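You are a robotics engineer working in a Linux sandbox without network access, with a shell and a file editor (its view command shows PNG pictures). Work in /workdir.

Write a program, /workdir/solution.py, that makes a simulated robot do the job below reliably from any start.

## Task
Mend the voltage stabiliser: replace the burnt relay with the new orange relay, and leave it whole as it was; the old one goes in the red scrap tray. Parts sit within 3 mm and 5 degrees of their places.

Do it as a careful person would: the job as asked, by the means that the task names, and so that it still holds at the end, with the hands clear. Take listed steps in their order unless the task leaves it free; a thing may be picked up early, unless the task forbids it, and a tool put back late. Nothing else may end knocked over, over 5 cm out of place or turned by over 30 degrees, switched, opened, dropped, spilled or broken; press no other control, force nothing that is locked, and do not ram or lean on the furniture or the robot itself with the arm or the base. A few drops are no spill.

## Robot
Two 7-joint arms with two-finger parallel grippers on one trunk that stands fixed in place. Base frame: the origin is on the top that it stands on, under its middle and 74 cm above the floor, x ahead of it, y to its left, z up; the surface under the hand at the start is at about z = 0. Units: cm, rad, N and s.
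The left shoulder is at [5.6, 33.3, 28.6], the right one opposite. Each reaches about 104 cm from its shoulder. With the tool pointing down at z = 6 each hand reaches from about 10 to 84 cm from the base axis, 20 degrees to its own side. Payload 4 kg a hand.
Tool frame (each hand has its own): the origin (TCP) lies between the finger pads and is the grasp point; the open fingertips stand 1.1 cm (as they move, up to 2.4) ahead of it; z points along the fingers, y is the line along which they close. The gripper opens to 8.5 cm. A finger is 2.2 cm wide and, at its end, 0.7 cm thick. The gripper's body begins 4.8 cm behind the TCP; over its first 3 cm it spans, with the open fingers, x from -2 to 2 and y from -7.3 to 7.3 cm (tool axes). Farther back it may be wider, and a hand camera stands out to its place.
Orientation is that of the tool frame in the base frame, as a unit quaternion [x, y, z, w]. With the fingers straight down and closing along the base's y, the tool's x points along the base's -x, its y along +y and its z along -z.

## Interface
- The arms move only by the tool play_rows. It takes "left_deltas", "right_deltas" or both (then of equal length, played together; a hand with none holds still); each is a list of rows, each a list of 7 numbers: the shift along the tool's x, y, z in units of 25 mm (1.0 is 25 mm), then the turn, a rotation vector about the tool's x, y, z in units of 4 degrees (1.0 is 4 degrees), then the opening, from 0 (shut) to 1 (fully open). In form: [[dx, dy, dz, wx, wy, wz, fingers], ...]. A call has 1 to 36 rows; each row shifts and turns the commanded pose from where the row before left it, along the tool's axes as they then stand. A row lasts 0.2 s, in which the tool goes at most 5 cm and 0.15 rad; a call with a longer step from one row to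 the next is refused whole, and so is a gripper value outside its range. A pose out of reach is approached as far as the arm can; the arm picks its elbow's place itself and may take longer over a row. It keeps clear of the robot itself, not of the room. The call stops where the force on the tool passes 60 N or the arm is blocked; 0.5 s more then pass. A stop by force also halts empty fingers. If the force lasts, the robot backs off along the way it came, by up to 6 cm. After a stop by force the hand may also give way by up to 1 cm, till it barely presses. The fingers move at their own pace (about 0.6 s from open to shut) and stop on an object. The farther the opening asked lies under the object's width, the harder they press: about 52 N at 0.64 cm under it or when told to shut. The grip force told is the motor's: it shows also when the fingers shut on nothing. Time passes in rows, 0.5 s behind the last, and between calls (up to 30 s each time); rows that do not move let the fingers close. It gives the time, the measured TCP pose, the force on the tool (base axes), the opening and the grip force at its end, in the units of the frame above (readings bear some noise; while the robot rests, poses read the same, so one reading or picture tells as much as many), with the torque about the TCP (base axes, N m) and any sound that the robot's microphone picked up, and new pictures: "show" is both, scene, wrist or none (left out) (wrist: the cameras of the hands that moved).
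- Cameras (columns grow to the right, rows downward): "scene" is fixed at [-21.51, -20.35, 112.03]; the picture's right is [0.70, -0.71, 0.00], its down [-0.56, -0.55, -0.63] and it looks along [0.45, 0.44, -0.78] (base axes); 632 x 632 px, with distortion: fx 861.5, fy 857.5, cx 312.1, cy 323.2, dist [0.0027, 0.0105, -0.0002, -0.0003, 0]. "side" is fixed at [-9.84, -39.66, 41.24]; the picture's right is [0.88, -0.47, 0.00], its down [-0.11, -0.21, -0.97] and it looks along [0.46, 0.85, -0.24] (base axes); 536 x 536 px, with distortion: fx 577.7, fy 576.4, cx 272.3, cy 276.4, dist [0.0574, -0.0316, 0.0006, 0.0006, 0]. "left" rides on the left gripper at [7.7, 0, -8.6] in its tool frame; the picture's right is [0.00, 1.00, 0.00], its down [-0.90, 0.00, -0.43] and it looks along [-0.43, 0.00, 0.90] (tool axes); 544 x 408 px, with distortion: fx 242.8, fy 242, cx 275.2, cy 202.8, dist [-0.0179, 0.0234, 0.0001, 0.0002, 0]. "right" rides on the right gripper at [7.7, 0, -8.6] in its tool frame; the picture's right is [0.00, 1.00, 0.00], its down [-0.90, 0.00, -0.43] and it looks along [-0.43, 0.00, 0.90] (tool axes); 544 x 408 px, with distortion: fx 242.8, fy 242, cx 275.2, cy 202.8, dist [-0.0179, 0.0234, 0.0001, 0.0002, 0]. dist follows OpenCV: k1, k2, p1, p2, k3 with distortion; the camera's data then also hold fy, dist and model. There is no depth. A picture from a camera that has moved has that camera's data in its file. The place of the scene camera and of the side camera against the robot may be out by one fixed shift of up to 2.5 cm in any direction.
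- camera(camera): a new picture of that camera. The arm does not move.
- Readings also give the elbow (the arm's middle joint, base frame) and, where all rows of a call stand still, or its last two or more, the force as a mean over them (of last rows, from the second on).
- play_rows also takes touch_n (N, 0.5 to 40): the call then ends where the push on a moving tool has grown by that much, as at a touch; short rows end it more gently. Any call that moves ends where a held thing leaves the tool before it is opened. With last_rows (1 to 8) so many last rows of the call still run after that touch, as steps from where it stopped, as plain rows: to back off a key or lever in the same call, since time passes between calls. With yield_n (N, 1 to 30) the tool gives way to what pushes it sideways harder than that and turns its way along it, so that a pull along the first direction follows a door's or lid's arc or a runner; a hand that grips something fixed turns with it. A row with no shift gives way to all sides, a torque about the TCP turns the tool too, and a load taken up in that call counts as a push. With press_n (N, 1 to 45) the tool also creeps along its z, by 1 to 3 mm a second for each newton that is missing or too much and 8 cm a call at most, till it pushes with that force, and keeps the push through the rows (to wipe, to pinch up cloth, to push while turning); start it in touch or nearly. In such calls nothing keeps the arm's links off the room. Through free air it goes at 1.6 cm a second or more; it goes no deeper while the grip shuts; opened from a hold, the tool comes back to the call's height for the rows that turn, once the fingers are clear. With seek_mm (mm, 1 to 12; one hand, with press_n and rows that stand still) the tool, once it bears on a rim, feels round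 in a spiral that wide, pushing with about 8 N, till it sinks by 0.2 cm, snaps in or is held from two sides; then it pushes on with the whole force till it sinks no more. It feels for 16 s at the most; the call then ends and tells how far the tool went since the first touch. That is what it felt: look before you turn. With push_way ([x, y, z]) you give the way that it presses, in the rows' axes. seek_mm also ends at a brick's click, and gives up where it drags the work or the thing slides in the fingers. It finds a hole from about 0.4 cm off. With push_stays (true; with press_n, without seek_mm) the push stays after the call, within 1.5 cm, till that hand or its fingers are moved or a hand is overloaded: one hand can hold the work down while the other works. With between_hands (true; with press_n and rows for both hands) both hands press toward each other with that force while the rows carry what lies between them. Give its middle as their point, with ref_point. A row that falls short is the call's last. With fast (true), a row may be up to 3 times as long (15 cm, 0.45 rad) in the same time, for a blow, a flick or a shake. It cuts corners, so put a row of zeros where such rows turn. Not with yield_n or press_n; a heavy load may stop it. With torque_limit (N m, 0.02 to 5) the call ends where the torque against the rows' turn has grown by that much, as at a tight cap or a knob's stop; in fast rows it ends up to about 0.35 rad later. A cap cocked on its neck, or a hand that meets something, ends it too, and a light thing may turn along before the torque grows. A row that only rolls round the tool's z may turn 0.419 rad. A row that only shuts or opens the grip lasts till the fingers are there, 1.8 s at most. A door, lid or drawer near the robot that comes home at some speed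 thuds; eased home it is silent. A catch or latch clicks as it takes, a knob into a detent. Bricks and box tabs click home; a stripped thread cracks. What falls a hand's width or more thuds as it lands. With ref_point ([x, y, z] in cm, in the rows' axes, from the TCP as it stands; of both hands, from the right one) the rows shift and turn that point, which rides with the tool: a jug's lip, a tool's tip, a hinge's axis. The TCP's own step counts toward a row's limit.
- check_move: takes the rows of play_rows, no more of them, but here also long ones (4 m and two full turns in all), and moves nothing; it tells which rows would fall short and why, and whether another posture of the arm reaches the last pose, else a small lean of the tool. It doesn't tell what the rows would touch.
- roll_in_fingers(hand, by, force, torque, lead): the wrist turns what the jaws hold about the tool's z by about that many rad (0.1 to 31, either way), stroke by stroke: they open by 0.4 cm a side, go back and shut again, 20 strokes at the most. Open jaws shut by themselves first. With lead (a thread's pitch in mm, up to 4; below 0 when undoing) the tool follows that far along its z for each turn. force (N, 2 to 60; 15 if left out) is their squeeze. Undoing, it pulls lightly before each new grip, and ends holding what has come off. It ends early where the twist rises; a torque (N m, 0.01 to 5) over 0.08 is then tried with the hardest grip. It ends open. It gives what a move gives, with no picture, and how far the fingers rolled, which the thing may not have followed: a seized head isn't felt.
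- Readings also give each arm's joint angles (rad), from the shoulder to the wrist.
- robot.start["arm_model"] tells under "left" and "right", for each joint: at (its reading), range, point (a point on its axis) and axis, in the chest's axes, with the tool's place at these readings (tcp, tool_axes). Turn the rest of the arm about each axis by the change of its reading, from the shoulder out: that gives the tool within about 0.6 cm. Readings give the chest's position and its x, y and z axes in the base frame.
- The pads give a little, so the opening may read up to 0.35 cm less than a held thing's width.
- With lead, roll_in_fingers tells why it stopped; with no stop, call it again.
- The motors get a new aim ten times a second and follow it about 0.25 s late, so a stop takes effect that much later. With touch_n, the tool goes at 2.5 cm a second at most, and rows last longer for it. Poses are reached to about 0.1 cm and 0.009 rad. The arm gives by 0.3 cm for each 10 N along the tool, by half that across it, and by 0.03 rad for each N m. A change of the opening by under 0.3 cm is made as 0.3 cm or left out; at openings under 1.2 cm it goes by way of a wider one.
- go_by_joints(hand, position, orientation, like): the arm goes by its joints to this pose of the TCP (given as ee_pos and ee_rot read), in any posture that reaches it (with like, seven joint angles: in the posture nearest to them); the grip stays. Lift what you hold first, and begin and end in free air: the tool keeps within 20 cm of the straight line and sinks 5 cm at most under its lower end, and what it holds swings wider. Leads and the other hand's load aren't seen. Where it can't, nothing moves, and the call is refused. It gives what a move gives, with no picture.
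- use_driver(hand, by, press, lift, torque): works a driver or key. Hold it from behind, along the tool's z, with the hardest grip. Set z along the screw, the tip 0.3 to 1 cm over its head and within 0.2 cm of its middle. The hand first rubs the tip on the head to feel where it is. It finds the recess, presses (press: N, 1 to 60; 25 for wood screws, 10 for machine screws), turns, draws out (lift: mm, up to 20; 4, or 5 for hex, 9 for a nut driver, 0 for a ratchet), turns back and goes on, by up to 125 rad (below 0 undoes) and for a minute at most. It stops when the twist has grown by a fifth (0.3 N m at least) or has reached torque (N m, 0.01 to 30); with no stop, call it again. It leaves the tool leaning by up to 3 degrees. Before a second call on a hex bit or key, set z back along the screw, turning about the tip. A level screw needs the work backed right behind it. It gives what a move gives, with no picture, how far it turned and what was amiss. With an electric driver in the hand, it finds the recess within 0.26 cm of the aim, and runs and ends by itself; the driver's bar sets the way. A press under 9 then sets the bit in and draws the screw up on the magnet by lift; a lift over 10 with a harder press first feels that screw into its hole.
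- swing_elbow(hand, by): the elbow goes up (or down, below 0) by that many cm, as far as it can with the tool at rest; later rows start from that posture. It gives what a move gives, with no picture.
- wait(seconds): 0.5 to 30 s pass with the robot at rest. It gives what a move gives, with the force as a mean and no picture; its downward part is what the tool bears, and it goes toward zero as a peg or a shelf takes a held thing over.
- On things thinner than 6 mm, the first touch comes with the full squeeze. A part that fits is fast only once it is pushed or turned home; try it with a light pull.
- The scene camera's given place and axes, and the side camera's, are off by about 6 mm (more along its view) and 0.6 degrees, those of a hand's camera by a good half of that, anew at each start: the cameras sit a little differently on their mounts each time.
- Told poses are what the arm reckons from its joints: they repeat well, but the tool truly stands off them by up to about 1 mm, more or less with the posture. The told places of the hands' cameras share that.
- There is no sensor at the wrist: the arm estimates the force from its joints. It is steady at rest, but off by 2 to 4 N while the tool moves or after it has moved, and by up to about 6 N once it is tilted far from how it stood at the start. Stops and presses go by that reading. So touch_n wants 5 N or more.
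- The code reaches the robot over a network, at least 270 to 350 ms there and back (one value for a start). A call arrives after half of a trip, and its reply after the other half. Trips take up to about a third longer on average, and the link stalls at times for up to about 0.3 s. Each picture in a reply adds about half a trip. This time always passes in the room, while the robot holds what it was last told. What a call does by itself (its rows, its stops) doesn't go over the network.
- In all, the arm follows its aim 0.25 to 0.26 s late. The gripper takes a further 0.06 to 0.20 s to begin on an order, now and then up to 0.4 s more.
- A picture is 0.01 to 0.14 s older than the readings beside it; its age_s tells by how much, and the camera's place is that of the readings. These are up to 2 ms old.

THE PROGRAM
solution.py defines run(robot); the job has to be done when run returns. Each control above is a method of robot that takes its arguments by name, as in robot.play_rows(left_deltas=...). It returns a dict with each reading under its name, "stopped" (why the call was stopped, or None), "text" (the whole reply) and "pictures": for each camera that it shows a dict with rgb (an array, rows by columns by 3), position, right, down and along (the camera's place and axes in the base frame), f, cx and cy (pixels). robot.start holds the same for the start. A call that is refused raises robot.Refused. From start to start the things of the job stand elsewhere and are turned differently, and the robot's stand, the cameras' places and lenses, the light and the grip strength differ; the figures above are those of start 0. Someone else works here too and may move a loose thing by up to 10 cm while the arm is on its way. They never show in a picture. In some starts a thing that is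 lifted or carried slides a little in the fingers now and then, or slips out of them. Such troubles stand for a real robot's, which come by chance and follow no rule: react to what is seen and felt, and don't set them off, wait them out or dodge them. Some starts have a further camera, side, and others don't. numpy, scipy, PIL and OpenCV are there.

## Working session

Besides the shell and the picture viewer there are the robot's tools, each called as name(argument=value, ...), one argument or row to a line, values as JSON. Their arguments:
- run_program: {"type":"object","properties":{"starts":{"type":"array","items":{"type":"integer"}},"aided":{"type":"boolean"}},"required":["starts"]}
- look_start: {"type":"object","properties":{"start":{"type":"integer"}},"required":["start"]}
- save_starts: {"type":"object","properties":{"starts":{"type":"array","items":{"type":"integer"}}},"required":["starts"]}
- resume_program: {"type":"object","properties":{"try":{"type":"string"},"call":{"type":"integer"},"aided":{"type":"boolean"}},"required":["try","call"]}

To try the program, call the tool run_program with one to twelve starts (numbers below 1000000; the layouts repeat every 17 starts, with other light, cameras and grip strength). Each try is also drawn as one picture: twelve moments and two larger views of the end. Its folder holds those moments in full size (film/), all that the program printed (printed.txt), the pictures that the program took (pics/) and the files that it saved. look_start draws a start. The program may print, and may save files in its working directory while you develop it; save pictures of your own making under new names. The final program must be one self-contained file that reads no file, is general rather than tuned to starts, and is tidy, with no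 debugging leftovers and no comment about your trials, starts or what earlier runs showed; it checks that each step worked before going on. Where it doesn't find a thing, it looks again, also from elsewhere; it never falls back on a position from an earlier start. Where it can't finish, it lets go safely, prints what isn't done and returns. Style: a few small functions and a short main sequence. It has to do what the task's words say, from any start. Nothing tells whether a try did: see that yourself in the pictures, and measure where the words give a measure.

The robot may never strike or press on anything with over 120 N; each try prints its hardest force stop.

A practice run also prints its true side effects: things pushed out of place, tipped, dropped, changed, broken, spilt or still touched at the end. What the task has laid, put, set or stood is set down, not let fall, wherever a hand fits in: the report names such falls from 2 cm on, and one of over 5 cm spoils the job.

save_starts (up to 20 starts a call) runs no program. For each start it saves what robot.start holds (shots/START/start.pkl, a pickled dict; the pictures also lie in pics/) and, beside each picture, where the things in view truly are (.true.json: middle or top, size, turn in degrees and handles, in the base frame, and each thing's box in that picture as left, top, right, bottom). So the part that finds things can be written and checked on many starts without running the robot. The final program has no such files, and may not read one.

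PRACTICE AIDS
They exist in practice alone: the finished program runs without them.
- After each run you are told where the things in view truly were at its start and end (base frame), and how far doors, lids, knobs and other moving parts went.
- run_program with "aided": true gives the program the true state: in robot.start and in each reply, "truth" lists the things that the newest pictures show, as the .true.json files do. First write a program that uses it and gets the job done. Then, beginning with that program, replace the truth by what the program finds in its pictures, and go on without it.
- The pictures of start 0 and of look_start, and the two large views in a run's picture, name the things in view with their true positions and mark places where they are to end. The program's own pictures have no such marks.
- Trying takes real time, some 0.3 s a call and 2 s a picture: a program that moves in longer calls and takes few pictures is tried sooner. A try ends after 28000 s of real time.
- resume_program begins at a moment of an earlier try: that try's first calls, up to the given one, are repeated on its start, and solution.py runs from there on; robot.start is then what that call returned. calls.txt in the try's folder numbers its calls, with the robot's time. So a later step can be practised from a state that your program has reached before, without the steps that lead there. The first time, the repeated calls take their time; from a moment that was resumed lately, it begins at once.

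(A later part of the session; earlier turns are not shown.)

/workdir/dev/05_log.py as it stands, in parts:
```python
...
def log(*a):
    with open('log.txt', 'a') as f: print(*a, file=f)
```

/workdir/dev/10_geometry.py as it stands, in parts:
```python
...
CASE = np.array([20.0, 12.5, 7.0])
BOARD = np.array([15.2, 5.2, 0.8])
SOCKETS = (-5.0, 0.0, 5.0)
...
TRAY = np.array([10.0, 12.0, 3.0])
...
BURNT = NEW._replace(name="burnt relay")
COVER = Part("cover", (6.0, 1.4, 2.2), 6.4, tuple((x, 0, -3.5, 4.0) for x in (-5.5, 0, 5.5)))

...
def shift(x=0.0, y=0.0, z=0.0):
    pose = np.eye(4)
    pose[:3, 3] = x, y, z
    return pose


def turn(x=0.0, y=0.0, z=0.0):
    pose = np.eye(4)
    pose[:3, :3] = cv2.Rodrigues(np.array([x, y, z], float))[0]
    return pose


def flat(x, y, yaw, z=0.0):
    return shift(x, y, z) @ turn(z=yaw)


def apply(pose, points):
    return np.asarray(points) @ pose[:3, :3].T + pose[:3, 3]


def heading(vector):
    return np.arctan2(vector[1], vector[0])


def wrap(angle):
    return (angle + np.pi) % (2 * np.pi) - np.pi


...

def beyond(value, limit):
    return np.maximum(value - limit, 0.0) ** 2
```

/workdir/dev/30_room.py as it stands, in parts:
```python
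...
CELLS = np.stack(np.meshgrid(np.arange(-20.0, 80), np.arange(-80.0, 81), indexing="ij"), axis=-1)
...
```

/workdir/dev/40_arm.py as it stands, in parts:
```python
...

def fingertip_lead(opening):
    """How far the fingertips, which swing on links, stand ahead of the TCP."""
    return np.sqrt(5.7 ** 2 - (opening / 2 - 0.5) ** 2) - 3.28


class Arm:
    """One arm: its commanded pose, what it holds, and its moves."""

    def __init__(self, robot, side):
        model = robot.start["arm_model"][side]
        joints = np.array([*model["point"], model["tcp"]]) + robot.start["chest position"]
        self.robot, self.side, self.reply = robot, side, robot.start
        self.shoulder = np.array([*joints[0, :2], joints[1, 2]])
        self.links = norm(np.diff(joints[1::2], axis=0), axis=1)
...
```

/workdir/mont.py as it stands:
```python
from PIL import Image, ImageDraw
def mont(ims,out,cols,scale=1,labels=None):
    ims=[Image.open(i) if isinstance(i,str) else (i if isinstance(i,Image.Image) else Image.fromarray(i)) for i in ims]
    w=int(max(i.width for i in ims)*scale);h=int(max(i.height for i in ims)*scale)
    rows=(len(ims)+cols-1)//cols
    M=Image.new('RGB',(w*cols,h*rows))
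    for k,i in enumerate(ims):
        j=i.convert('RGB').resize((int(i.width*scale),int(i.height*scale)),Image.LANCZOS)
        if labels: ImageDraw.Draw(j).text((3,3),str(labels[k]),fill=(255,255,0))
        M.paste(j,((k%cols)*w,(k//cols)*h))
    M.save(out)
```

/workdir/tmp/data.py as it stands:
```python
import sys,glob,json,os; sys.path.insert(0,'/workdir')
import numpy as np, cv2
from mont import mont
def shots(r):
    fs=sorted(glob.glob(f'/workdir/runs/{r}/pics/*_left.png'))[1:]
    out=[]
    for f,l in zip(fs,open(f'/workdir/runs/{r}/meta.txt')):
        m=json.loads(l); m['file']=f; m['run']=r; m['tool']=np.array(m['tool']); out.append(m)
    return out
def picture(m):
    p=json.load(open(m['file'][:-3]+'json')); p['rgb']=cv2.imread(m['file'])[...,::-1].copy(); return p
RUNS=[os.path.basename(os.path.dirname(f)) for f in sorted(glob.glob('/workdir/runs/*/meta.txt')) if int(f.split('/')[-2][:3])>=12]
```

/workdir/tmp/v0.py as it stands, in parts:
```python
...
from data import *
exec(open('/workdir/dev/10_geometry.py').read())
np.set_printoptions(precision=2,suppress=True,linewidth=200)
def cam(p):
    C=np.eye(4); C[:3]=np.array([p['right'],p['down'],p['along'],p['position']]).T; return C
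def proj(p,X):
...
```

View /workdir/tmp/m.png

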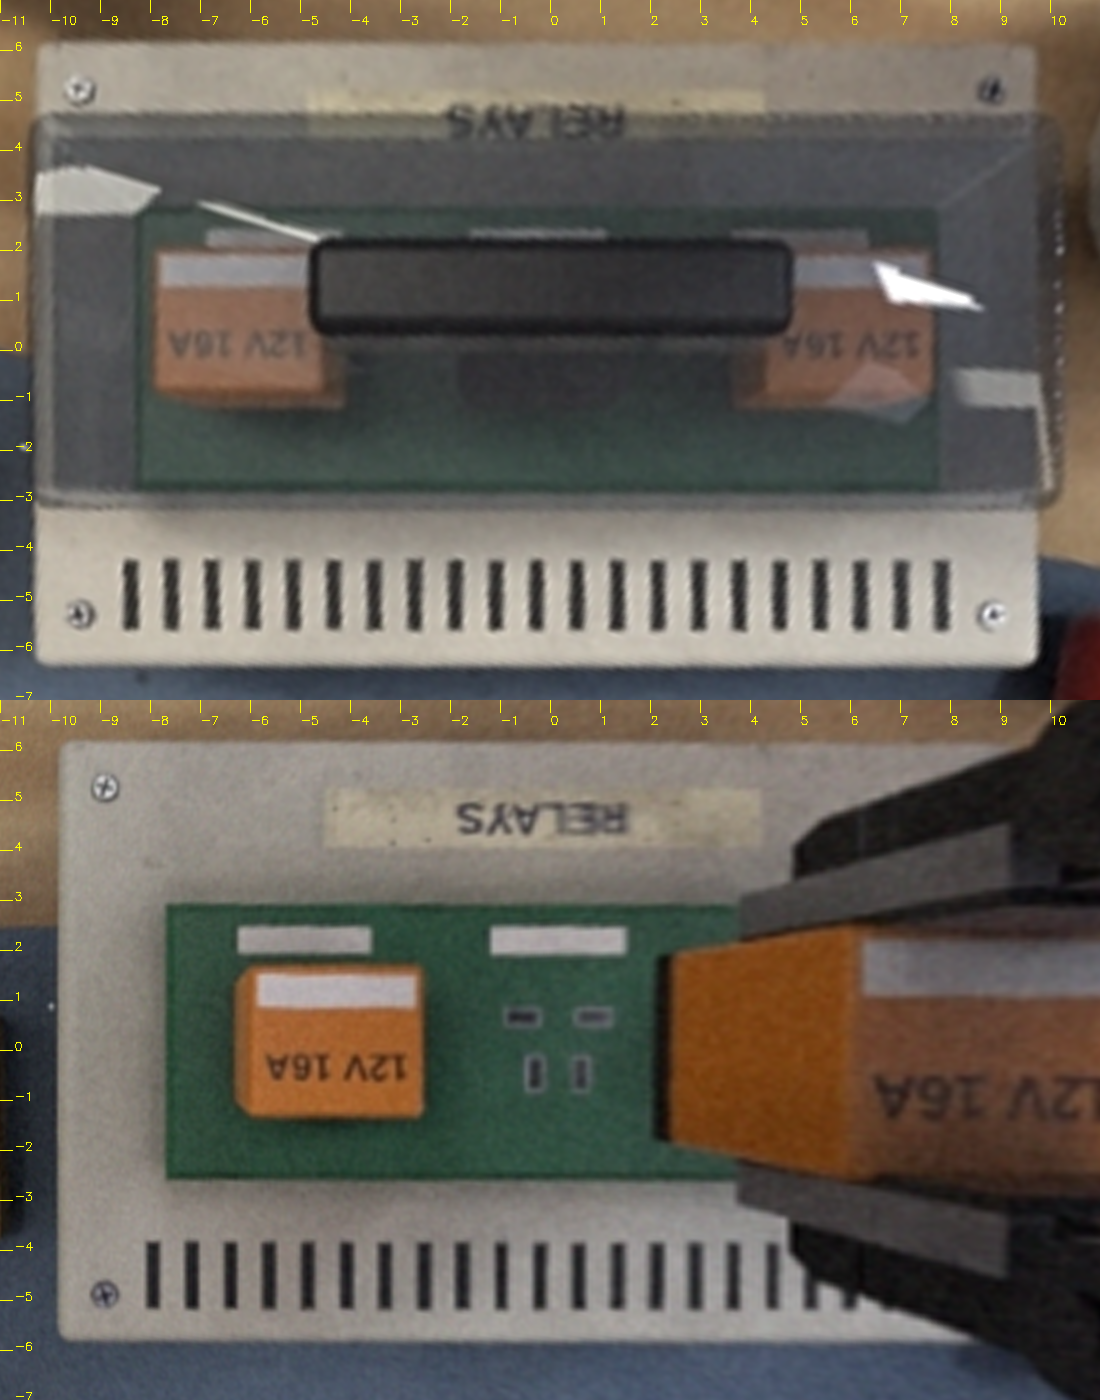

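```bash
cd /workdir && cat > dev/20_vision.py <<'E'
# ---------------------------------------------------------------- seeing

class View:
    """A picture from a hand's camera, blank where the fingers are."""

    def __init__(self, arm, picture):
        self.arm, self.tool, self.told = arm, arm.pose(), np.eye(4)
        self.told[:3] = np.transpose([picture[key] for key in ("right", "down", "along", "position")])
        self.lens = np.array([[picture["f"], 0, picture["cx"]],
                              [0, picture.get("fy", picture["f"]), picture["cy"]], [0, 0, 1]])
        rgb = cv2.undistort(np.float32(picture["rgb"]), self.lens, np.float64(picture.get("dist", [0] * 5)))
        self.whole = cv2.GaussianBlur(rgb, (0, 0), 0.7)
        hidden = np.ones(rgb.shape[:2], np.uint8)
        hidden[6:-6, 6:-6] = 0
        gap = arm.read("opening") / 2
        for side in (1, -1):
            for block in (((1.6, gap - 0.3, 2.7), (1.6, gap + 1.3, 2.7), (-1.5, gap - 0.3, -3.0), (2.0, gap + 2.5, -2.5)),
                          ((2.0, gap + 2.5, -1.0), (2.5, 9.0, -3.5), (2.0, 9.0, -7.0), (0.0, gap - 0.8, -8.0), (-1.5, gap - 0.3, -3.0)),
                          ((0.0, 0.0, -3.8), (0.0, 6.0, -3.8), (0.0, 6.0, -8.0), (0.0, 0.0, -8.0))):
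                corners = self.pixels(apply(self.seen(self.tool), np.multiply(block, (1, side, 1))))
                cv2.fillConvexPoly(hidden, cv2.convexHull(np.int32(corners)), 1)
        self.rgb = np.where(hidden[..., None], np.float32("nan"), self.whole)

    def seen(self, pose, mount_error=None):
        """A pose, or many, in the camera's frame."""
        error = self.arm.mount_error if mount_error is None else mount_error
        return inv(self.told @ shift(*error[:3]) @ turn(*error[3:])) @ pose

    def pixels(self, points):
        return points[..., :2] / np.maximum(points[..., 2:], 0.1) * self.lens.diagonal()[:2] + self.lens[:2, 2]

    def colours(self, points):
        """The colours at rows of points in the camera's frame."""
        pixels = np.float32(self.pixels(points))
        return np.concatenate([cv2.remap(self.rgb, pixels[i:i + 30000], None, cv2.INTER_LINEAR,
                                         borderValue=(np.nan,) * 3) for i in range(0, len(pixels), 30000)])

    def profiles(self, shape, poses, offsets):
        """Colour strength across the outlines of a shape, from inside out, at each of the poses.

        Also gives the pose and the sample of the shape that each profile belongs to.
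        """
        seen = self.seen(poses)
        eyes = -np.einsum("nij,ni->nj", seen[:, :3, :3], seen[:, :3, 3])
        front, side = (eyes @ normals.T - (shape[:, POINT] * normals).sum(axis=1)
                       for normals in (shape[:, FRONT], shape[:, SIDE]))
        pose, sample = np.nonzero((front > 0) & (side <= 0))
        points = np.einsum("nij,nj->ni", seen[pose, :3, :3], shape[sample, POINT]) + seen[pose, :3, 3]
        across = unit(np.cross(points, np.einsum("nij,nj->ni", seen[pose, :3, :3], shape[sample, ALONG])))
        rgb = self.colours(points[:, None] + offsets[:, None] * across[:, None])
        strength = np.einsum("nkc,nc->nk", rgb, shape[sample, COLOUR]) / (rgb.mean(axis=(1, 2)) + 25)[:, None]
        return strength, pose, sample, points, across

    def edges(self, shape, pose, reach):
        """For outline points: the normals of the planes through the camera and the edges near them."""
        offsets = np.linspace(-reach, reach, 25)
        strength, _, sample, points, across = self.profiles(shape, pose[None], offsets)
        drop = np.nan_to_num(strength[:, :-4] - strength[:, 4:])
        peak = drop.argmax(axis=1)[:, None]
        top = drop.max(axis=1, keepdims=True)
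        share = np.maximum(drop - 0.6 * top, 0) * (np.abs(np.arange(21) - peak) <= 4) + 1e-9
        offset = share @ offsets[2:-2] / share.sum(axis=1)
        normals = unit(across - points * (offset / norm(points, axis=1) ** 2)[:, None])
        weight = np.clip(top / 0.08 - 0.25, 0, 1) * (peak % 20 > 0)
        return shape[sample, POINT], normals * weight


def likeness(views, shape, poses, reach):
    """From -1 to 1 for each pose and view: how much of the shape's outline shows as it should."""
    scores = []
    for view in views:
        strength, pose = view.profiles(shape, poses, reach * np.array([-1, -0.5, 0.5, 1]))[:2]
        votes = np.nan_to_num(np.tanh(strength @ [1, 1, -1, -1] / 0.2))
        scores.append(np.bincount(pose, votes, len(poses)) / np.bincount(pose, None, len(poses)))
    return np.transpose(scores)


def refine(views, shape, pose, spread, mount_spread=(0,) * 6, reaches=(0.6, 0.4, 0.4)):
    """Fit the pose, and if asked the camera's mount, to the edges. A spread of 0 holds a value fixed."""
    arm, spread = views[0].arm, np.array([*spread, *mount_spread])
    change = np.zeros(np.count_nonzero(spread))
    to_values = np.diag(spread)[:, spread > 0]
    mount_error = arm.mount_error

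    def unpack(change):
        values = to_values @ change
        moved = shift(*pose[:3, 3] + values[:3]) @ turn(*values[3:6]) @ shift(*-pose[:3, 3]) @ pose
        return moved, mount_error + values[6:]

    def misfit(change):
        moved, error = unpack(change)
        gaps = [(unit(apply(view.seen(moved, error), points)) * normals).sum(axis=1) * view.lens[0, 0]
                for view, (points, normals) in zip(views, found)]
        return np.concatenate([*gaps, *[change / 3] * 9])

    for reach in reaches:
        found = [view.edges(shape, unpack(change)[0], reach) for view in views]
        change = least_squares(misfit, change, loss="cauchy", f_scale=0.7, xtol=1e-3, ftol=1e-4).x
        arm.mount_error = unpack(change)[1]
    return unpack(change)[0]


E
cat > dev/15_shapes.py <<'E'
# ---------------------------------------------------------------- what the things look like

# Weights on red, green and blue that are higher on a thing than around it.
ORANGE, RED, GREEN = (1.0, -0.8, -0.6), (0.5, -1.5, 0.5), (-1.0, 0.6, -0.2)
PALE, DARK = (-0.3, 0.5, 0.6), (-0.3, -0.4, -0.4)
POINT, ALONG, FRONT, SIDE, COLOUR = range(5)


def box(centre, size, colour, spacing, faces=None):
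    """Samples along the edges of a box, for its silhouette or for the outlines of single faces.

    A sample holds its point, the way along the edge, the normals of the faces that meet there, and
    the colour.
    """
    samples, axes = [], np.vstack([np.eye(3), -np.eye(3)])
    for front, out in product(axes if faces is None else np.array(faces), axes):
        along = np.cross(front, out)
        length = np.abs(along) @ size
        count = round(length / spacing)
        for i in range(count):
            point = centre + (front + out) * size / 2 + along * length * ((i + 0.5) / count - 0.5)
            samples.append([point, along, front, out * (faces is None), colour])
    return np.array(samples)


TOP, AROUND = [(0, 0, 1)], [(1, 0, 0), (-1, 0, 0), (0, 1, 0), (0, -1, 0)]
PLATE = box((0, 0, CASE[2] / 2), CASE - (0.15, 0.15, 0), PALE, 1.0, TOP)
SLOTS = np.concatenate([box((0.8 * i, -4.8, CASE[2]), (0.3, 1.4, 0), DARK, 0.58, TOP) for i in range(-10, 11)])
GREEN_BOARD = box((0, 0, CASE[2] + BOARD[2] / 2), BOARD, GREEN, 0.5)
STABILISER = np.concatenate([PLATE, SLOTS, GREEN_BOARD])


E
python - <<'E'
s=open('/workdir/dev/10_geometry.py').read()
s=s.replace("[15.2, 5.2, 0.8]","[15.4, 5.4, 0.8]").replace("(6.0, 1.4, 2.2)","(7.0, 1.4, 2.2)")
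s=s.replace("def heading(","def unit(vectors):\n    return vectors / (norm(vectors, axis=-1, keepdims=True) + 1e-9)\n\n\ndef heading(")
open('/workdir/dev/10_geometry.py','w').write(s)
E
cat > tmp/vis.py <<'E'
import sys,time; sys.path.insert(0,'/workdir/tmp')
from data import *
for f in ('10_geometry','15_shapes','20_vision','30_room'): exec(compile(open(f'/workdir/dev/{f}.py').read(),f,'exec'))
np.set_printoptions(precision=2,suppress=True,linewidth=200)
class FA:
    def __init__(s): s.mount_error=np.zeros(6)
    def pose(s): return s.m['tool']
    def read(s,n): return s.m['opening']
    def view(s,m): s.m=m; v=View(s,picture(m)); v.m=m; return v
def case(m):
    k=m['known']['voltage stabiliser']; return flat(*k['centre'][:2],np.radians(k['yaw']+180))
def err(P,T): return np.r_[P[:3,3]-T[:3,3],np.degrees(Rotation.from_matrix(P[:3,:3]@T[:3,:3].T).as_rotvec())]
def draw(v,items,k=2,crop=None):
    im=np.where(np.isnan(v.rgb),v.whole*0.6+(90,0,90),v.whole); im=cv2.resize(np.uint8(im.clip(0,255))[...,::-1],None,fx=k,fy=k,interpolation=cv2.INTER_CUBIC)
    for shape,P in items:
        pts=v.profiles(shape,P[None],np.zeros(1))[3]
        for u in v.pixels(pts): cv2.circle(im,tuple(np.int32(np.clip((u+0.5)*k-0.5,-999,9999)*16).tolist()),12,(0,255,0),-1,cv2.LINE_AA,4)
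    if crop: im=cv2.getRectSubPix(im,(crop,crop),tuple(map(float,v.pixels(v.seen(items[0][1])[:3,3])*k)))
    return im
def sheet(ims,cols,labels=None,scale=1,out='/workdir/tmp/m.png'):
    for i,t in enumerate(ims): cv2.imwrite(f'/workdir/tmp/t{i}.png',t)
    mont([f'/workdir/tmp/t{i}.png' for i in range(len(ims))],out,cols,scale,labels)
E
cat > tmp/v2.py <<'E'
from vis import *
ims=[]
for r in RUNS:
    S=shots(r); a=FA(); V=[a.view(m) for m in S if m['tag'] in('survey','study')]
    if len(V)<6: continue
    T=case(S[3]); t=time.time()
    P=refine(V[4:],PLATE,T,(2,2,0,0,0,0.2),(.35,.35,.35,.007,.007,.007),(1.2,0.6))
    P=refine(V,STABILISER,P,(2,2,0,0,0,0.2),(.35,.35,.35,.007,.007,.007),(0.4,0.4))
    print(r,err(P,T)[[0,1,5]],a.mount_error*[1,1,1,57,57,57],likeness(V,STABILISER,P[None],0.15)[0],round(time.time()-t,1))
    for m in S[6:]:
        if norm(m['tool'][:2,3]-T[:2,3])<4 and not m['tag'].startswith('down'):
            v=a.view(m); Q=refine([v],STABILISER,P,(1,1,1,0,0,0.1),reaches=(0.4,0.4)); print('     ',m['tag'][:7],err(Q,P)[[0,1,2,5]],likeness([v],STABILISER,Q[None],0.15)[0],end='')
    print()
ims=[draw(v,[(STABILISER,P)]) for v in V[3:]+[a.view(m) for m in S if m['tag'] in('down burnt relay','carry cover')]]
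sheet(ims,3,scale=0.5)
E
cd tmp && python v2.py
```

```text
014_start17 [-0.02  0.03  0.45] [-0.34  0.16 -0.02 -0.15 -0.08 -0.58] [0.09 0.54 0.72 0.3  0.87 0.86] 0.1
      pick co [ 0.02  0.02 -0.03 -0.13] [0.82]      pick bu [ 0.01 -0.02  0.03  0.04] [0.96]      carry n [-0.01 -0.03  0.02  0.11] [0.63]      after [-0.01 -0.01  0.03  0.02] [0.93]
014_start18 [-0.04 -0.02  0.51] [ 0.24 -0.1  -0.31  0.45 -0.21  0.01] [0.41 0.79 0.75 0.26 0.85 0.88] 0.1
      pick co [-0.04  0.02 -0.01  0.08] [0.87]      pick bu [ 0.06 -0.02  0.01 -0.18] [0.94]      carry n [-0.02  0.04  0.05  0.02] [0.64]      after [-0.01  0.    0.03  0.07] [0.96]      carry c [-0.02  0.01  0.08  0.06] [0.78]      after [-0.    0.04  0.02  0.09] [0.89]
014_start19 [ 0.01  0.09 -0.43] [-0.04 -0.15  0.35 -0.1   0.15 -0.37] [0.12 0.36 0.72 0.3  0.87 0.87] 0.1
      pick co [-0.02 -0.02  0.02 -0.07] [0.9]      pick bu [ 0.03 -0.02  0.02  0.08] [0.95]      carry n [-0.13  0.08  0.01  0.08] [0.58]      after [-0.15  0.06  0.    0.09] [0.96]      carry c [-0.12  0.07  0.08  0.25] [0.6]      after [-0.13  0.08  0.    0.08] [0.89]
014_start20 [ 0.04 -0.    0.13] [-0.13 -0.03 -0.02 -0.42 -0.05 -0.22] [0.12 0.32 0.73 0.4  0.88 0.89] 0.1
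      pick co [ 0.   -0.02 -0.01  0.04] [0.87]      pick bu [ 0.   -0.01 -0.05 -0.04] [0.93]      carry n [-0.04 -0.01 -0.03  0.01] [0.72]      after [-0.01  0.01 -0.03 -0.06] [0.97]
014_start21 [-0.03  0.01  0.22] [ 0.2   0.06  0.32 -0.12 -0.1   0.01] [0.16 0.39 0.73 0.33 0.87 0.88] 0.1
      pick co [ 0.01 -0.05 -0.01  0.19] [0.84]      pick bu [-0.02 -0.03 -0.02  0.11] [0.91]
014_start23 [-0.06  0.04  0.16] [-0.   -0.13  0.3  -0.13 -0.2  -0.37] [0.07 0.19 0.75 0.49 0.87 0.88] 0.1
      pick co [-0.02  0.01 -0.    0.11] [0.88]      pick bu [-0.01  0.04 -0.01  0.05] [0.93]      carry n [-0.02  0.    0.02  0.08] [0.63]      after [-0.01  0.03  0.    0.07] [0.96]      carry c [ 0.   -0.01  0.04  0.05] [0.78]      after [-0.    0.01  0.    0.14] [0.89]
014_start24 [-0.03  0.08 -0.14] [-0.39  0.06  0.38 -0.2   0.17  0.12] [0.27 0.29 0.74 0.76 0.88 0.86] 0.1
      pick co [-0.03 -0.    0.01  0.12] [0.9]      pick bu [-0.01  0.02 -0.01  0.21] [0.92]      carry n [-0.03 -0.    0.05  0.2 ] [0.66]      after [-0.01 -0.    0.01  0.17] [0.95]
014_start25 [0.03 0.05 0.09] [ 0.21 -0.07  0.2   0.02 -0.13  0.12] [0.51 0.74 0.38 0.17 0.89 0.87] 0.1
      pick co [ 0.02 -0.02 -0.01 -0.05] [0.83]      pick bu [ 0.03  0.02 -0.04 -0.13] [0.91]
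016_start30 [-0.06 -0.04 -0.53] [-0.2   0.12 -0.07 -0.13  0.06  0.02] [0.09 0.71 0.55 0.12 0.87 0.88] 0.1
      pick co [-0.03  0.    0.03  0.09] [0.88]      pick bu [-0.02 -0.   -0.02  0.09] [0.96]      carry n [-0.    0.01  0.03 -0.15] [0.62]      after [-0.   -0.01  0.01 -0.08] [0.95]      carry c [-0.06 -0.01 -0.02  0.12] [0.79]      after [-0.04 -0.   -0.    0.08] [0.88]
```

View /workdir/tmp/m.png

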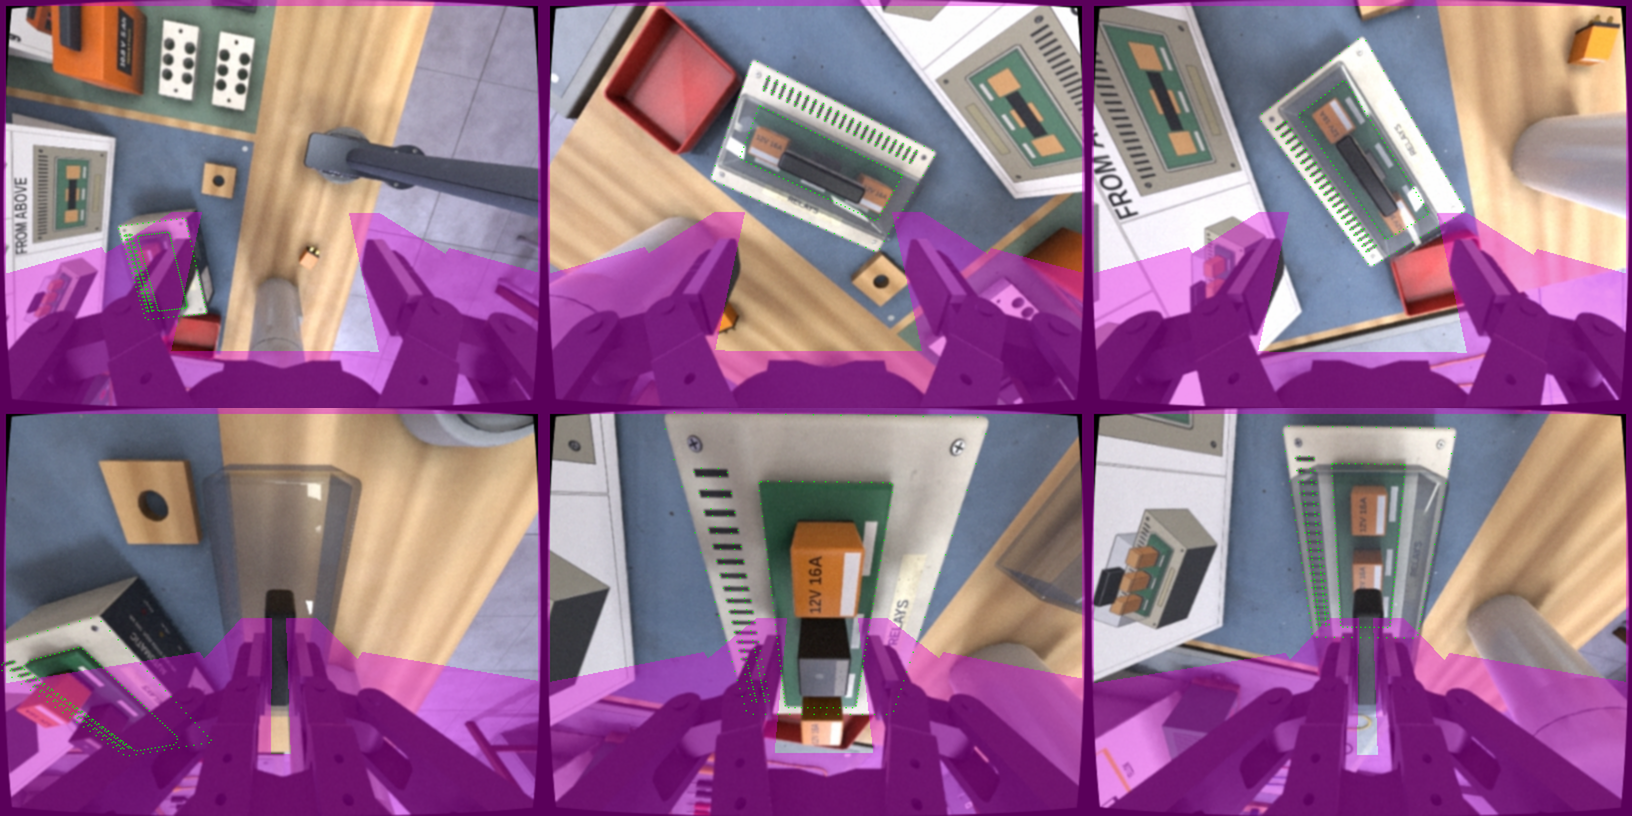

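```bash
cd /workdir && python - <<'E'
s=open('dev/20_vision.py').read()
a=s.index("        hidden = np.ones"); b=s.index("        self.rgb = np.where")
s=s[:a]+'''        gap, tip = arm.read("opening") / 2 - 0.25, fingertip_lead(arm.read("opening")) + 0.4
        half = np.array([(-1.0, gap * 0.7, -4.0), (-1.0, gap, -2.0), (1.5, gap, tip), (1.5, gap + 1.7, tip),
                         (1.8, gap + 2.3, -2.2), (1.8, 12.0, -4.0), (-4.0, 12.0, -6.0)])
        hand = self.pixels(apply(self.seen(self.tool), np.vstack([half, half[::-1] * (1, -1, 1)])))
        hidden = cv2.fillPoly(np.uint8(cv2.erode(rgb.max(axis=2), np.ones((7, 7))) == 0), [np.int32(hand)], 1)
'''+s[b:]
open('dev/20_vision.py','w').write(s)
s=open('dev/40_arm.py').read()
a=s.index("def fingertip_lead"); b=s.index("class Arm")
f=s[a:b]; open('dev/40_arm.py','w').write(s[:a]+s[b:])
s=open('dev/10_geometry.py').read()
open('dev/10_geometry.py','w').write(s.replace("def beyond",f+"def beyond"))
E
cat >> dev/15_shapes.py <<'E'
SCRAP_TRAY = box((0, 0, TRAY[2] / 2), TRAY - 0.2, RED, 1.5)
RELAY_BODY = box((0, 0, 0.2), (2.75, 2.35, 2.95), ORANGE, 0.4)
RELAY_BASE = box((0, 0, -1.5), (2.8, 2.4, 0.4), DARK, 0.4, AROUND)
STRIPE = box((0, 0.8, 1.7), (2.5, 0.55, 0), np.negative(ORANGE), 0.4, TOP)
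ORANGE_RELAY = np.concatenate([RELAY_BODY, RELAY_BASE, STRIPE])
BLACK_RELAY = box((0, 0, 0), (2.75, 2.35, 3.35), DARK, 0.4)
HANDLE = box((0, 0, 0), (6.9, 1.3, 2.1), DARK, 0.4)
E
cat >> tmp/vis.py <<'E'
def true(m,n):
    x=m['known'][n]; P=shift(*x['centre'])@turn(z=np.radians(x['yaw']))@turn(x=np.radians(90*round(x['tilt']/90)))
    return P@shift(z={'clear cover':2.6,'voltage stabiliser':-3.9,'red scrap tray':-1.5}.get(n,0.45 if x['tilt']>45 else 0.4))
def calibrated(r):
    S=shots(r); a=FA(); V=[a.view(m) for m in S if m['tag'] in('survey','study')]
    if len(V)>4:
        MS=(.35,.35,.35,.007,.007,.007)
        P=refine(V[4:],PLATE,case(S[3]),(2,2,0,0,0,0.2),MS,(1.2,0.6)); refine(V,STABILISER,P,(2,2,0,0,0,0.2),MS,(0.4,0.4))
    return S,a
CAL=[r for r in RUNS if any(m['tag']=='study' for m in shots(r))]
E
cat > tmp/v3.py <<'E'
from vis import *
from collections import defaultdict
D=defaultdict(list); ims=[]; HV=[]
for r in CAL:
    S,a=calibrated(r)
    for i,m in enumerate(S):
        t=m['tag']
        if t in('pick new relay','down new relay','inspect') and r!='014_start19':
            v=a.view(m); T=true(m,'orange relay'); k='up' if T[2,2]>0.9 else 'lying'
            P=refine([v],ORANGE_RELAY,T,(1,1,0,0,0,0.3)); Q=refine([v],ORANGE_RELAY,T,(1,1,1,0,0,0.3))
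            D[k].append(np.r_[(m['tool'][:3,:3].T@err(P,T)[:3])[:2],err(P,T)[5],err(Q,T)[2],likeness([v],ORANGE_RELAY,P[None],0.2)[0],likeness([v],ORANGE_RELAY,(P@turn(z=np.pi))[None],0.2)[0]]); ims.append(draw(v,[(ORANGE_RELAY,P)],3,240))
        if t in('pick cover','down cover','study'):
            v=a.view(m); T=true(m,'clear cover'); k=t+str(T[2,3]>10); HV.append((v,T))
            P=refine([v],HANDLE,T,(1,1,0,0,0,0.3)); Q=refine([v],HANDLE,T,(1,1,1,0,0,0.3))
            D[k].append(np.r_[(m['tool'][:3,:3].T@err(P,T)[:3])[:2],err(P,T)[5],err(Q,T)[2],likeness([v],HANDLE,P[None],0.2)[0]])
            if t!='study' and r[-2:] in('17','23','30'): ims.append(draw(v,[(HANDLE,P)],2,240))
        if t in('pick burnt relay','down burnt relay'):
            v=a.view(m); T=true(m,'burnt relay'); k=t
            P=refine([v],BLACK_RELAY,T,(1,1,0,0,0,0.3))
            D[k].append(np.r_[(m['tool'][:3,:3].T@err(P,T)[:3])[:2],err(P,T)[5],likeness([v],BLACK_RELAY,P[None],0.2)[0]])
for k,v in D.items(): v=np.array(v); print(k,len(v),'mean',v.mean(0),'sd',v.std(0),'min',v.min(0))
sheet(ims[:28],7,scale=0.9)
for h in (1.4,1.7,1.9,2.1,2.3):
  print(h,[round(np.mean([likeness([v],H,refine([v],H,T,(1,1,0,0,0,0.3),reaches=(0.4,))[None],0.1) for v,T in HV[::2]]),3) for L,w in((6.9,1.3),(6.7,1.3),(7,1.3),(6.9,1.2),(6.9,1.4)) for H in [box((0,0,1.05-h/2),(L,w,h),DARK,0.4)]])
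E
cd tmp && python v3.py | sed 's/np.float64//g'
```

```text
studyTrue 18 mean [-0.03 -0.03  0.05 -0.63  0.77] sd [0.15 0.04 0.4  0.29 0.21] min [-0.28 -0.09 -0.76 -1.04  0.35]
pick coverTrue 9 mean [ 0.23  0.04 -0.13  0.23  0.86] sd [0.15 0.04 0.38 0.3  0.02] min [-0.12 -0.05 -0.69 -0.26  0.83]
pick burnt relay 9 mean [ 0.13  0.01 -1.41  0.38] sd [0.21 0.04 1.79 0.11] min [-0.07 -0.05 -3.63  0.24]
lying 17 mean [ 0.    0.03 -0.04  0.04  0.8   0.66] sd [0.06 0.04 0.47 0.17 0.18 0.12] min [-0.11 -0.08 -0.88 -0.17  0.52  0.42]
up 7 mean [-0.05  0.05 -0.36  0.13  0.73  0.39] sd [0.06 0.07 0.41 0.08 0.06 0.05] min [-0.11 -0.03 -0.79  0.    0.64  0.29]
pick coverFalse 4 mean [-0.19  0.05 -0.01  0.41  0.92] sd [0.03 0.03 0.19 0.15 0.03] min [-0.22  0.01 -0.23  0.24  0.87]
down coverTrue 1 mean [-0.18  0.08 -0.58  0.26  0.85] sd [0. 0. 0. 0. 0.] min [-0.18  0.08 -0.58  0.26  0.85]
down burnt relay 1 mean [-0.3   0.05 -0.52  0.57] sd [0. 0. 0. 0.] min [-0.3   0.05 -0.52  0.57]
down coverFalse 1 mean [-0.13  0.08 -0.04 -0.05  0.94] sd [0. 0. 0. 0. 0.] min [-0.13  0.08 -0.04 -0.05  0.94]
1.4 [(0.922), (0.963), (0.886), (0.892), (0.724)]
1.7 [(0.87), (0.937), (0.839), (0.884), (0.689)]
1.9 [(0.823), (0.897), (0.802), (0.862), (0.677)]
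2.1 [(0.789), (0.844), (0.758), (0.849), (0.666)]
2.3 [(0.762), (0.801), (0.735), (0.851), (0.663)]
```

View /workdir/tmp/m.png

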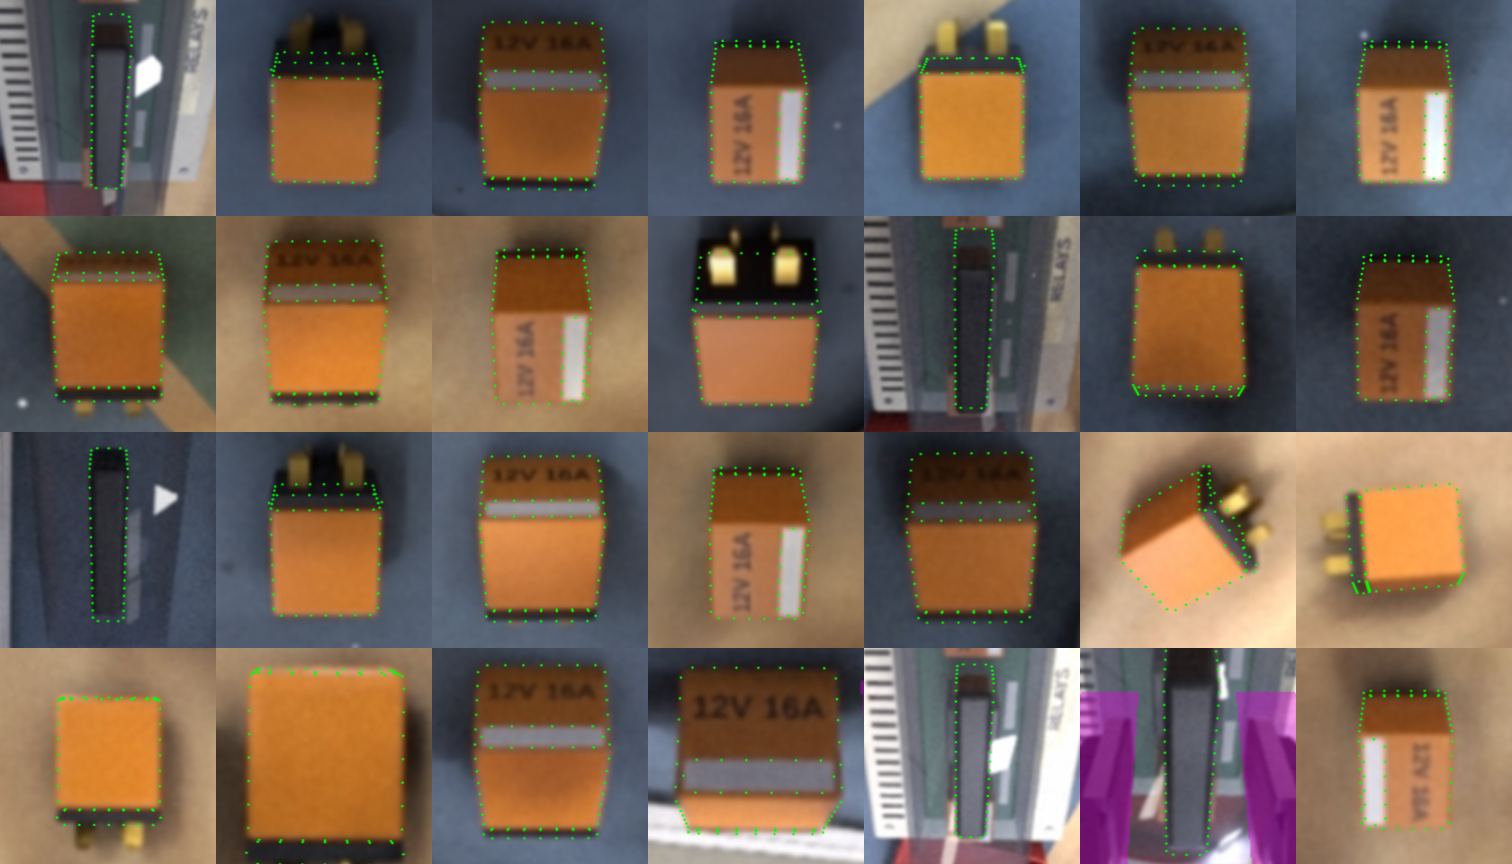

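```bash
cd /workdir && cat > tmp/v4.py <<'E'
from vis import *
HV=[];RV=[]
for r in CAL:
    S,a=calibrated(r)
    for m in S:
        if m['tag'] in('pick cover','down cover','study'): HV.append((a.view(m),true(m,'clear cover')))
        if m['tag'] in('pick new relay','down new relay','inspect') and r!='014_start19': RV.append((a.view(m),true(m,'orange relay')))
def fitdims(VV,c,size,col):
    x=np.r_[size,c]
    for it in range(3):
        B=box((0,0,x[3]),x[:3],col,0.4); F=[]
        for v,T in VV:
            P=refine([v],B,T,(.01,.01,0,0,0,0.01),reaches=(0.4,)); P[:3,3]=T[:3,3]
            p,n=v.edges(B,P,0.45); F.append((v.seen(P),(p-[0,0,x[3]])/x[:3],n))
        x=least_squares(lambda x:np.concatenate([(unit(apply(C,p*x[:3]+[0,0,x[3]]))*n).sum(1)*243 for C,p,n in F]),x,loss='soft_l1').x
    print(x.round(3))
fitdims(HV,0.2,(6.7,1.3,1.6),DARK); fitdims(RV,0.2,(2.75,2.35,2.95),ORANGE)
ims=[cv2.resize(cv2.imread(m['file'])[y:y+130,x:x+170],None,fx=4,fy=4,interpolation=cv2.INTER_CUBIC) for m,x,y in((shots('014_start23')[12],50,70),(shots('014_start23')[15],0,215))]
sheet(ims,2)
E
cd tmp && python v4.py
```

```text
[6.73 1.27 1.35 0.36]
[2.79 2.41 2.94 0.2 ]
```

View /workdir/tmp/m.png

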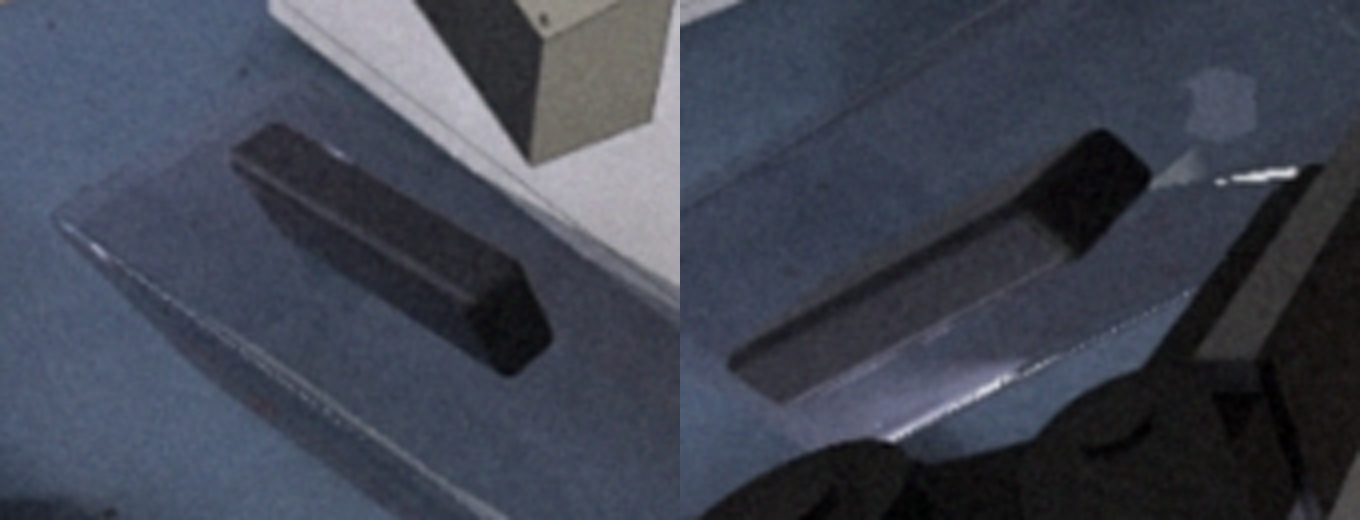

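```bash
cd /workdir && sed -i 's/^HANDLE = .*/HANDLE = box((0, 0, 0.25), (6.75, 1.3, 1.4), DARK, 0.4)/; s/(2.75, 2.35, 2.95)/(2.8, 2.4, 2.95)/; s/(-0.3, -0.4, -0.4)/(0.0, -0.5, -0.6)/' dev/15_shapes.py && sed -i 's/(7.0, 1.4, 2.2), 6.4/(7.0, 1.4, 2.0), 6.5/' dev/10_geometry.py && sed -i "s/'clear cover':2.6/'clear cover':2.7/" tmp/vis.py && cat >> dev/20_vision.py <<'E'
def search(views, shape, turns, places, reach):
    """For each of the turned poses the best of the places, and its score."""
    found = []
    for turned in turns:
        poses = np.tile(turned, (len(places), 1, 1))
        poses[:, :3, 3] += places
        scores = likeness(views, shape, poses, reach).mean(axis=1)
        found.append((scores.max(), poses[scores.argmax()]))
    return sorted(found, key=lambda entry: -entry[0])


E
cat > tmp/v5.py <<'E'
from vis import *
def places(step,levels=(0,)):
    c=CELLS[::step,::step].reshape(-1,2); c=c[(norm(c-[5.6,33.3],axis=1)<60)&(c[:,0]>-8)]
    return np.array([(*p,z) for z in levels for p in c])
def yaws(n,span,z=0): return [flat(0,0,a,z) for a in np.arange(n)*span/n]
CO=np.concatenate([PLATE[::2],GREEN_BOARD[::5]])
for r in RUNS[:-1]:
    S=shots(r); a=FA(); V=[a.view(m) for m in S[:4]]; m=S[3]; t=time.time(); out=r[9:]
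    for name,sh,turns,pl,reach in(('voltage stabiliser',CO,yaws(18,np.pi),places(2),1.5),('red scrap tray',SCRAP_TRAY,yaws(12,np.pi),places(2),1.5),('orange relay',RELAY_BODY[::3],yaws(2,np.pi/2,1.3),places(1,(0,7.4)),1.0)):
        T=true(m,name); s,P=search(V,sh,turns,pl,reach)[0]
        s2,Q=search(V,sh,turns,pl[norm(pl[:,:2]-T[:2,3],axis=1)>5],reach)[0]
        out+=f' | {s:.2f} {P[:2,3]-T[:2,3]} {np.degrees(wrap(2*(heading(P[:,0])-heading(T[:,0])))/2):.0f} decoy {s2:.2f}'+(f' {Q[:3,3]}' if name[0]=='o' else '')
    print(out,round(time.time()-t))
E
cd tmp && python v5.py
```

```text
0 | 0.49 [-0.1 -0.8] 8 decoy 0.35 | 0.68 [-0.3  0. ] 0 decoy 0.41 | 0.92 [ 0.45 -0.05] -38 decoy 0.69 [54.  31.   8.7] 19
5 | 0.59 [-0.6  0.9] -4 decoy 0.38 | 0.52 [-0.3  0. ] 0 decoy 0.41 | 0.66 [ 5.19 19.42] 61 decoy 0.66 [21.  26.   8.7] 18
17 | 0.51 [-0.1 -0.8] -2 decoy 0.32 | 0.69 [-0.3  0. ] 0 decoy 0.43 | 0.89 [ 0.45 -0.05] -83 decoy 0.74 [54.  30.   8.7] 16
18 | 0.47 [ 0.  -0.4] 4 decoy 0.29 | 0.69 [-0.3  0. ] 15 decoy 0.47 | 0.93 [-1.06  0.07] -8 decoy 0.85 [50.  28.   8.7] 15
19 | 0.49 [ 0.2 -0.2] 6 decoy 0.33 | 0.72 [-0.3  0. ] 0 decoy 0.44 | 0.75 [-0.07 -0.41] 76 decoy 0.63 [50.  55.   1.3] 14
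20 | 0.42 [ 0.6 -0.7] 3 decoy 0.31 | 0.77 [0.7 0. ] 0 decoy 0.42 | 0.75 [ 0.35 -0.32] -6 decoy 0.74 [45.  29.   8.7] 17
21 | 0.35 [-1.  -0.6] 4 decoy 0.26 | 0.75 [0.5 0.5] 1 decoy 0.37 | 0.75 [0.37 0.04] 8 decoy 0.69 [53.  31.   8.7] 16
23 | 0.53 [ 0.  -0.3] 2 decoy 0.36 | 0.79 [ 0.7 -1. ] 0 decoy 0.43 | 0.86 [13.17 21.26] -80 decoy 0.86 [46.  22.   8.7] 17
24 | 0.43 [-0.7  0.4] -1 decoy 0.35 | 0.77 [ 0.7 -1. ] 0 decoy 0.41 | 0.83 [-20.96  -8.17] -36 decoy 0.83 [14.  20.   8.7] 17
25 | 0.58 [-0.1  0.7] 6 decoy 0.34 | 0.55 [ 18.7 -55. ] -90 decoy 0.55 | 0.68 [-7.82 10.24] 10 decoy 0.68 [22.  31.   8.7] 16
26 | 0.46 [ 0.4 -0.4] 7 decoy 0.33 | 0.56 [ 18.7 -55. ] -90 decoy 0.56 | 0.69 [18.92 28.23] 16 decoy 0.69 [48.  47.   8.7] 16
27 | 0.38 [ 9.1 -0.7] 4 decoy 0.38 | 0.69 [-0.3  0. ] 15 decoy 0.44 | 0.75 [-0.75  0.43] 86 decoy 0.62 [34.  17.   8.7] 16
28 | 0.61 [0.  0.2] -2 decoy 0.33 | 0.56 [0.7 1. ] 0 decoy 0.39 | 0.78 [-11.38  14.95] 47 decoy 0.78 [21.  32.   8.7] 17
29 | 0.42 [-0.6  0. ] 5 decoy 0.34 | 0.48 [-0.3 -1. ] 0 decoy 0.48 | 0.97 [-0.09 -0.32] 61 decoy 0.60 [44.   5.   1.3] 17
30 | 0.41 [-0.6 -1. ] 2 decoy 0.32 | 0.70 [ 0.7 -1. ] 0 decoy 0.43 | 0.61 [ 0.94 -0.82] 21 decoy 0.60 [49.  36.   8.7] 17
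31 | 0.35 [-0.6  0. ] 2 decoy 0.27 | 0.73 [ 0.1 -1. ] -4 decoy 0.41 | 0.63 [44.94 36.97] -54 decoy 0.63 [57.  35.   8.7] 17
32 | 0.50 [-0.5  0.2] 3 decoy 0.31 | 0.70 [-0.3  0. ] 0 decoy 0.39 | 0.76 [40.43 13.29] 31 decoy 0.76 [51.  25.   8.7] 16
33 | 0.33 [21.4  7.8] -5 decoy 0.33 | 0.55 [-0.3  1. ] 0 decoy 0.43 | 1.00 [0.13 0.36] -72 decoy 0.56 [50.  60.   1.3] 16
```

```bash
cd /workdir && cat > tmp/v6.py <<'E'
from vis import *
def table_mask(view):
    rgb=cv2.GaussianBlur(view.rgb,(0,0),1.0)
    pale=rgb.min(axis=2); white=rgb[pale>np.nanpercentile(pale,90)].mean(axis=0)
    tone=np.log((rgb+5)/white); r,g,b=np.moveaxis(tone,-1,0)
    wood=(g-b>0.15)&(g-b<0.6)&(r-g>0.08)&(r-g<0.4)
    mat=(g-r>0.08)&(g-r<0.45)&(g-b<0.2)
    edge=norm(cv2.morphologyEx(np.nan_to_num(tone,nan=-9),cv2.MORPH_GRADIENT,np.ones((3,3))),axis=2)>0.2
    return ndimage.binary_opening((wood|mat)&(g>-1.5),np.ones((5,5))),edge
if __name__=='__main__':
  ims=[]
  for r in RUNS[3:18:5]+[RUNS[16]]:
    S=shots(r); a=FA()
    for m in S[:4]:
        v=a.view(m); t,e=table_mask(v); im=np.uint8(v.whole[...,::-1]); im[t&~e]=im[t&~e]*0.5+(127,0,127); im[t&e]=(0,255,255); ims.append(im)
  sheet(ims,4,scale=0.7)
E
cd tmp && python v6.py
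```

```text
(no output)
```

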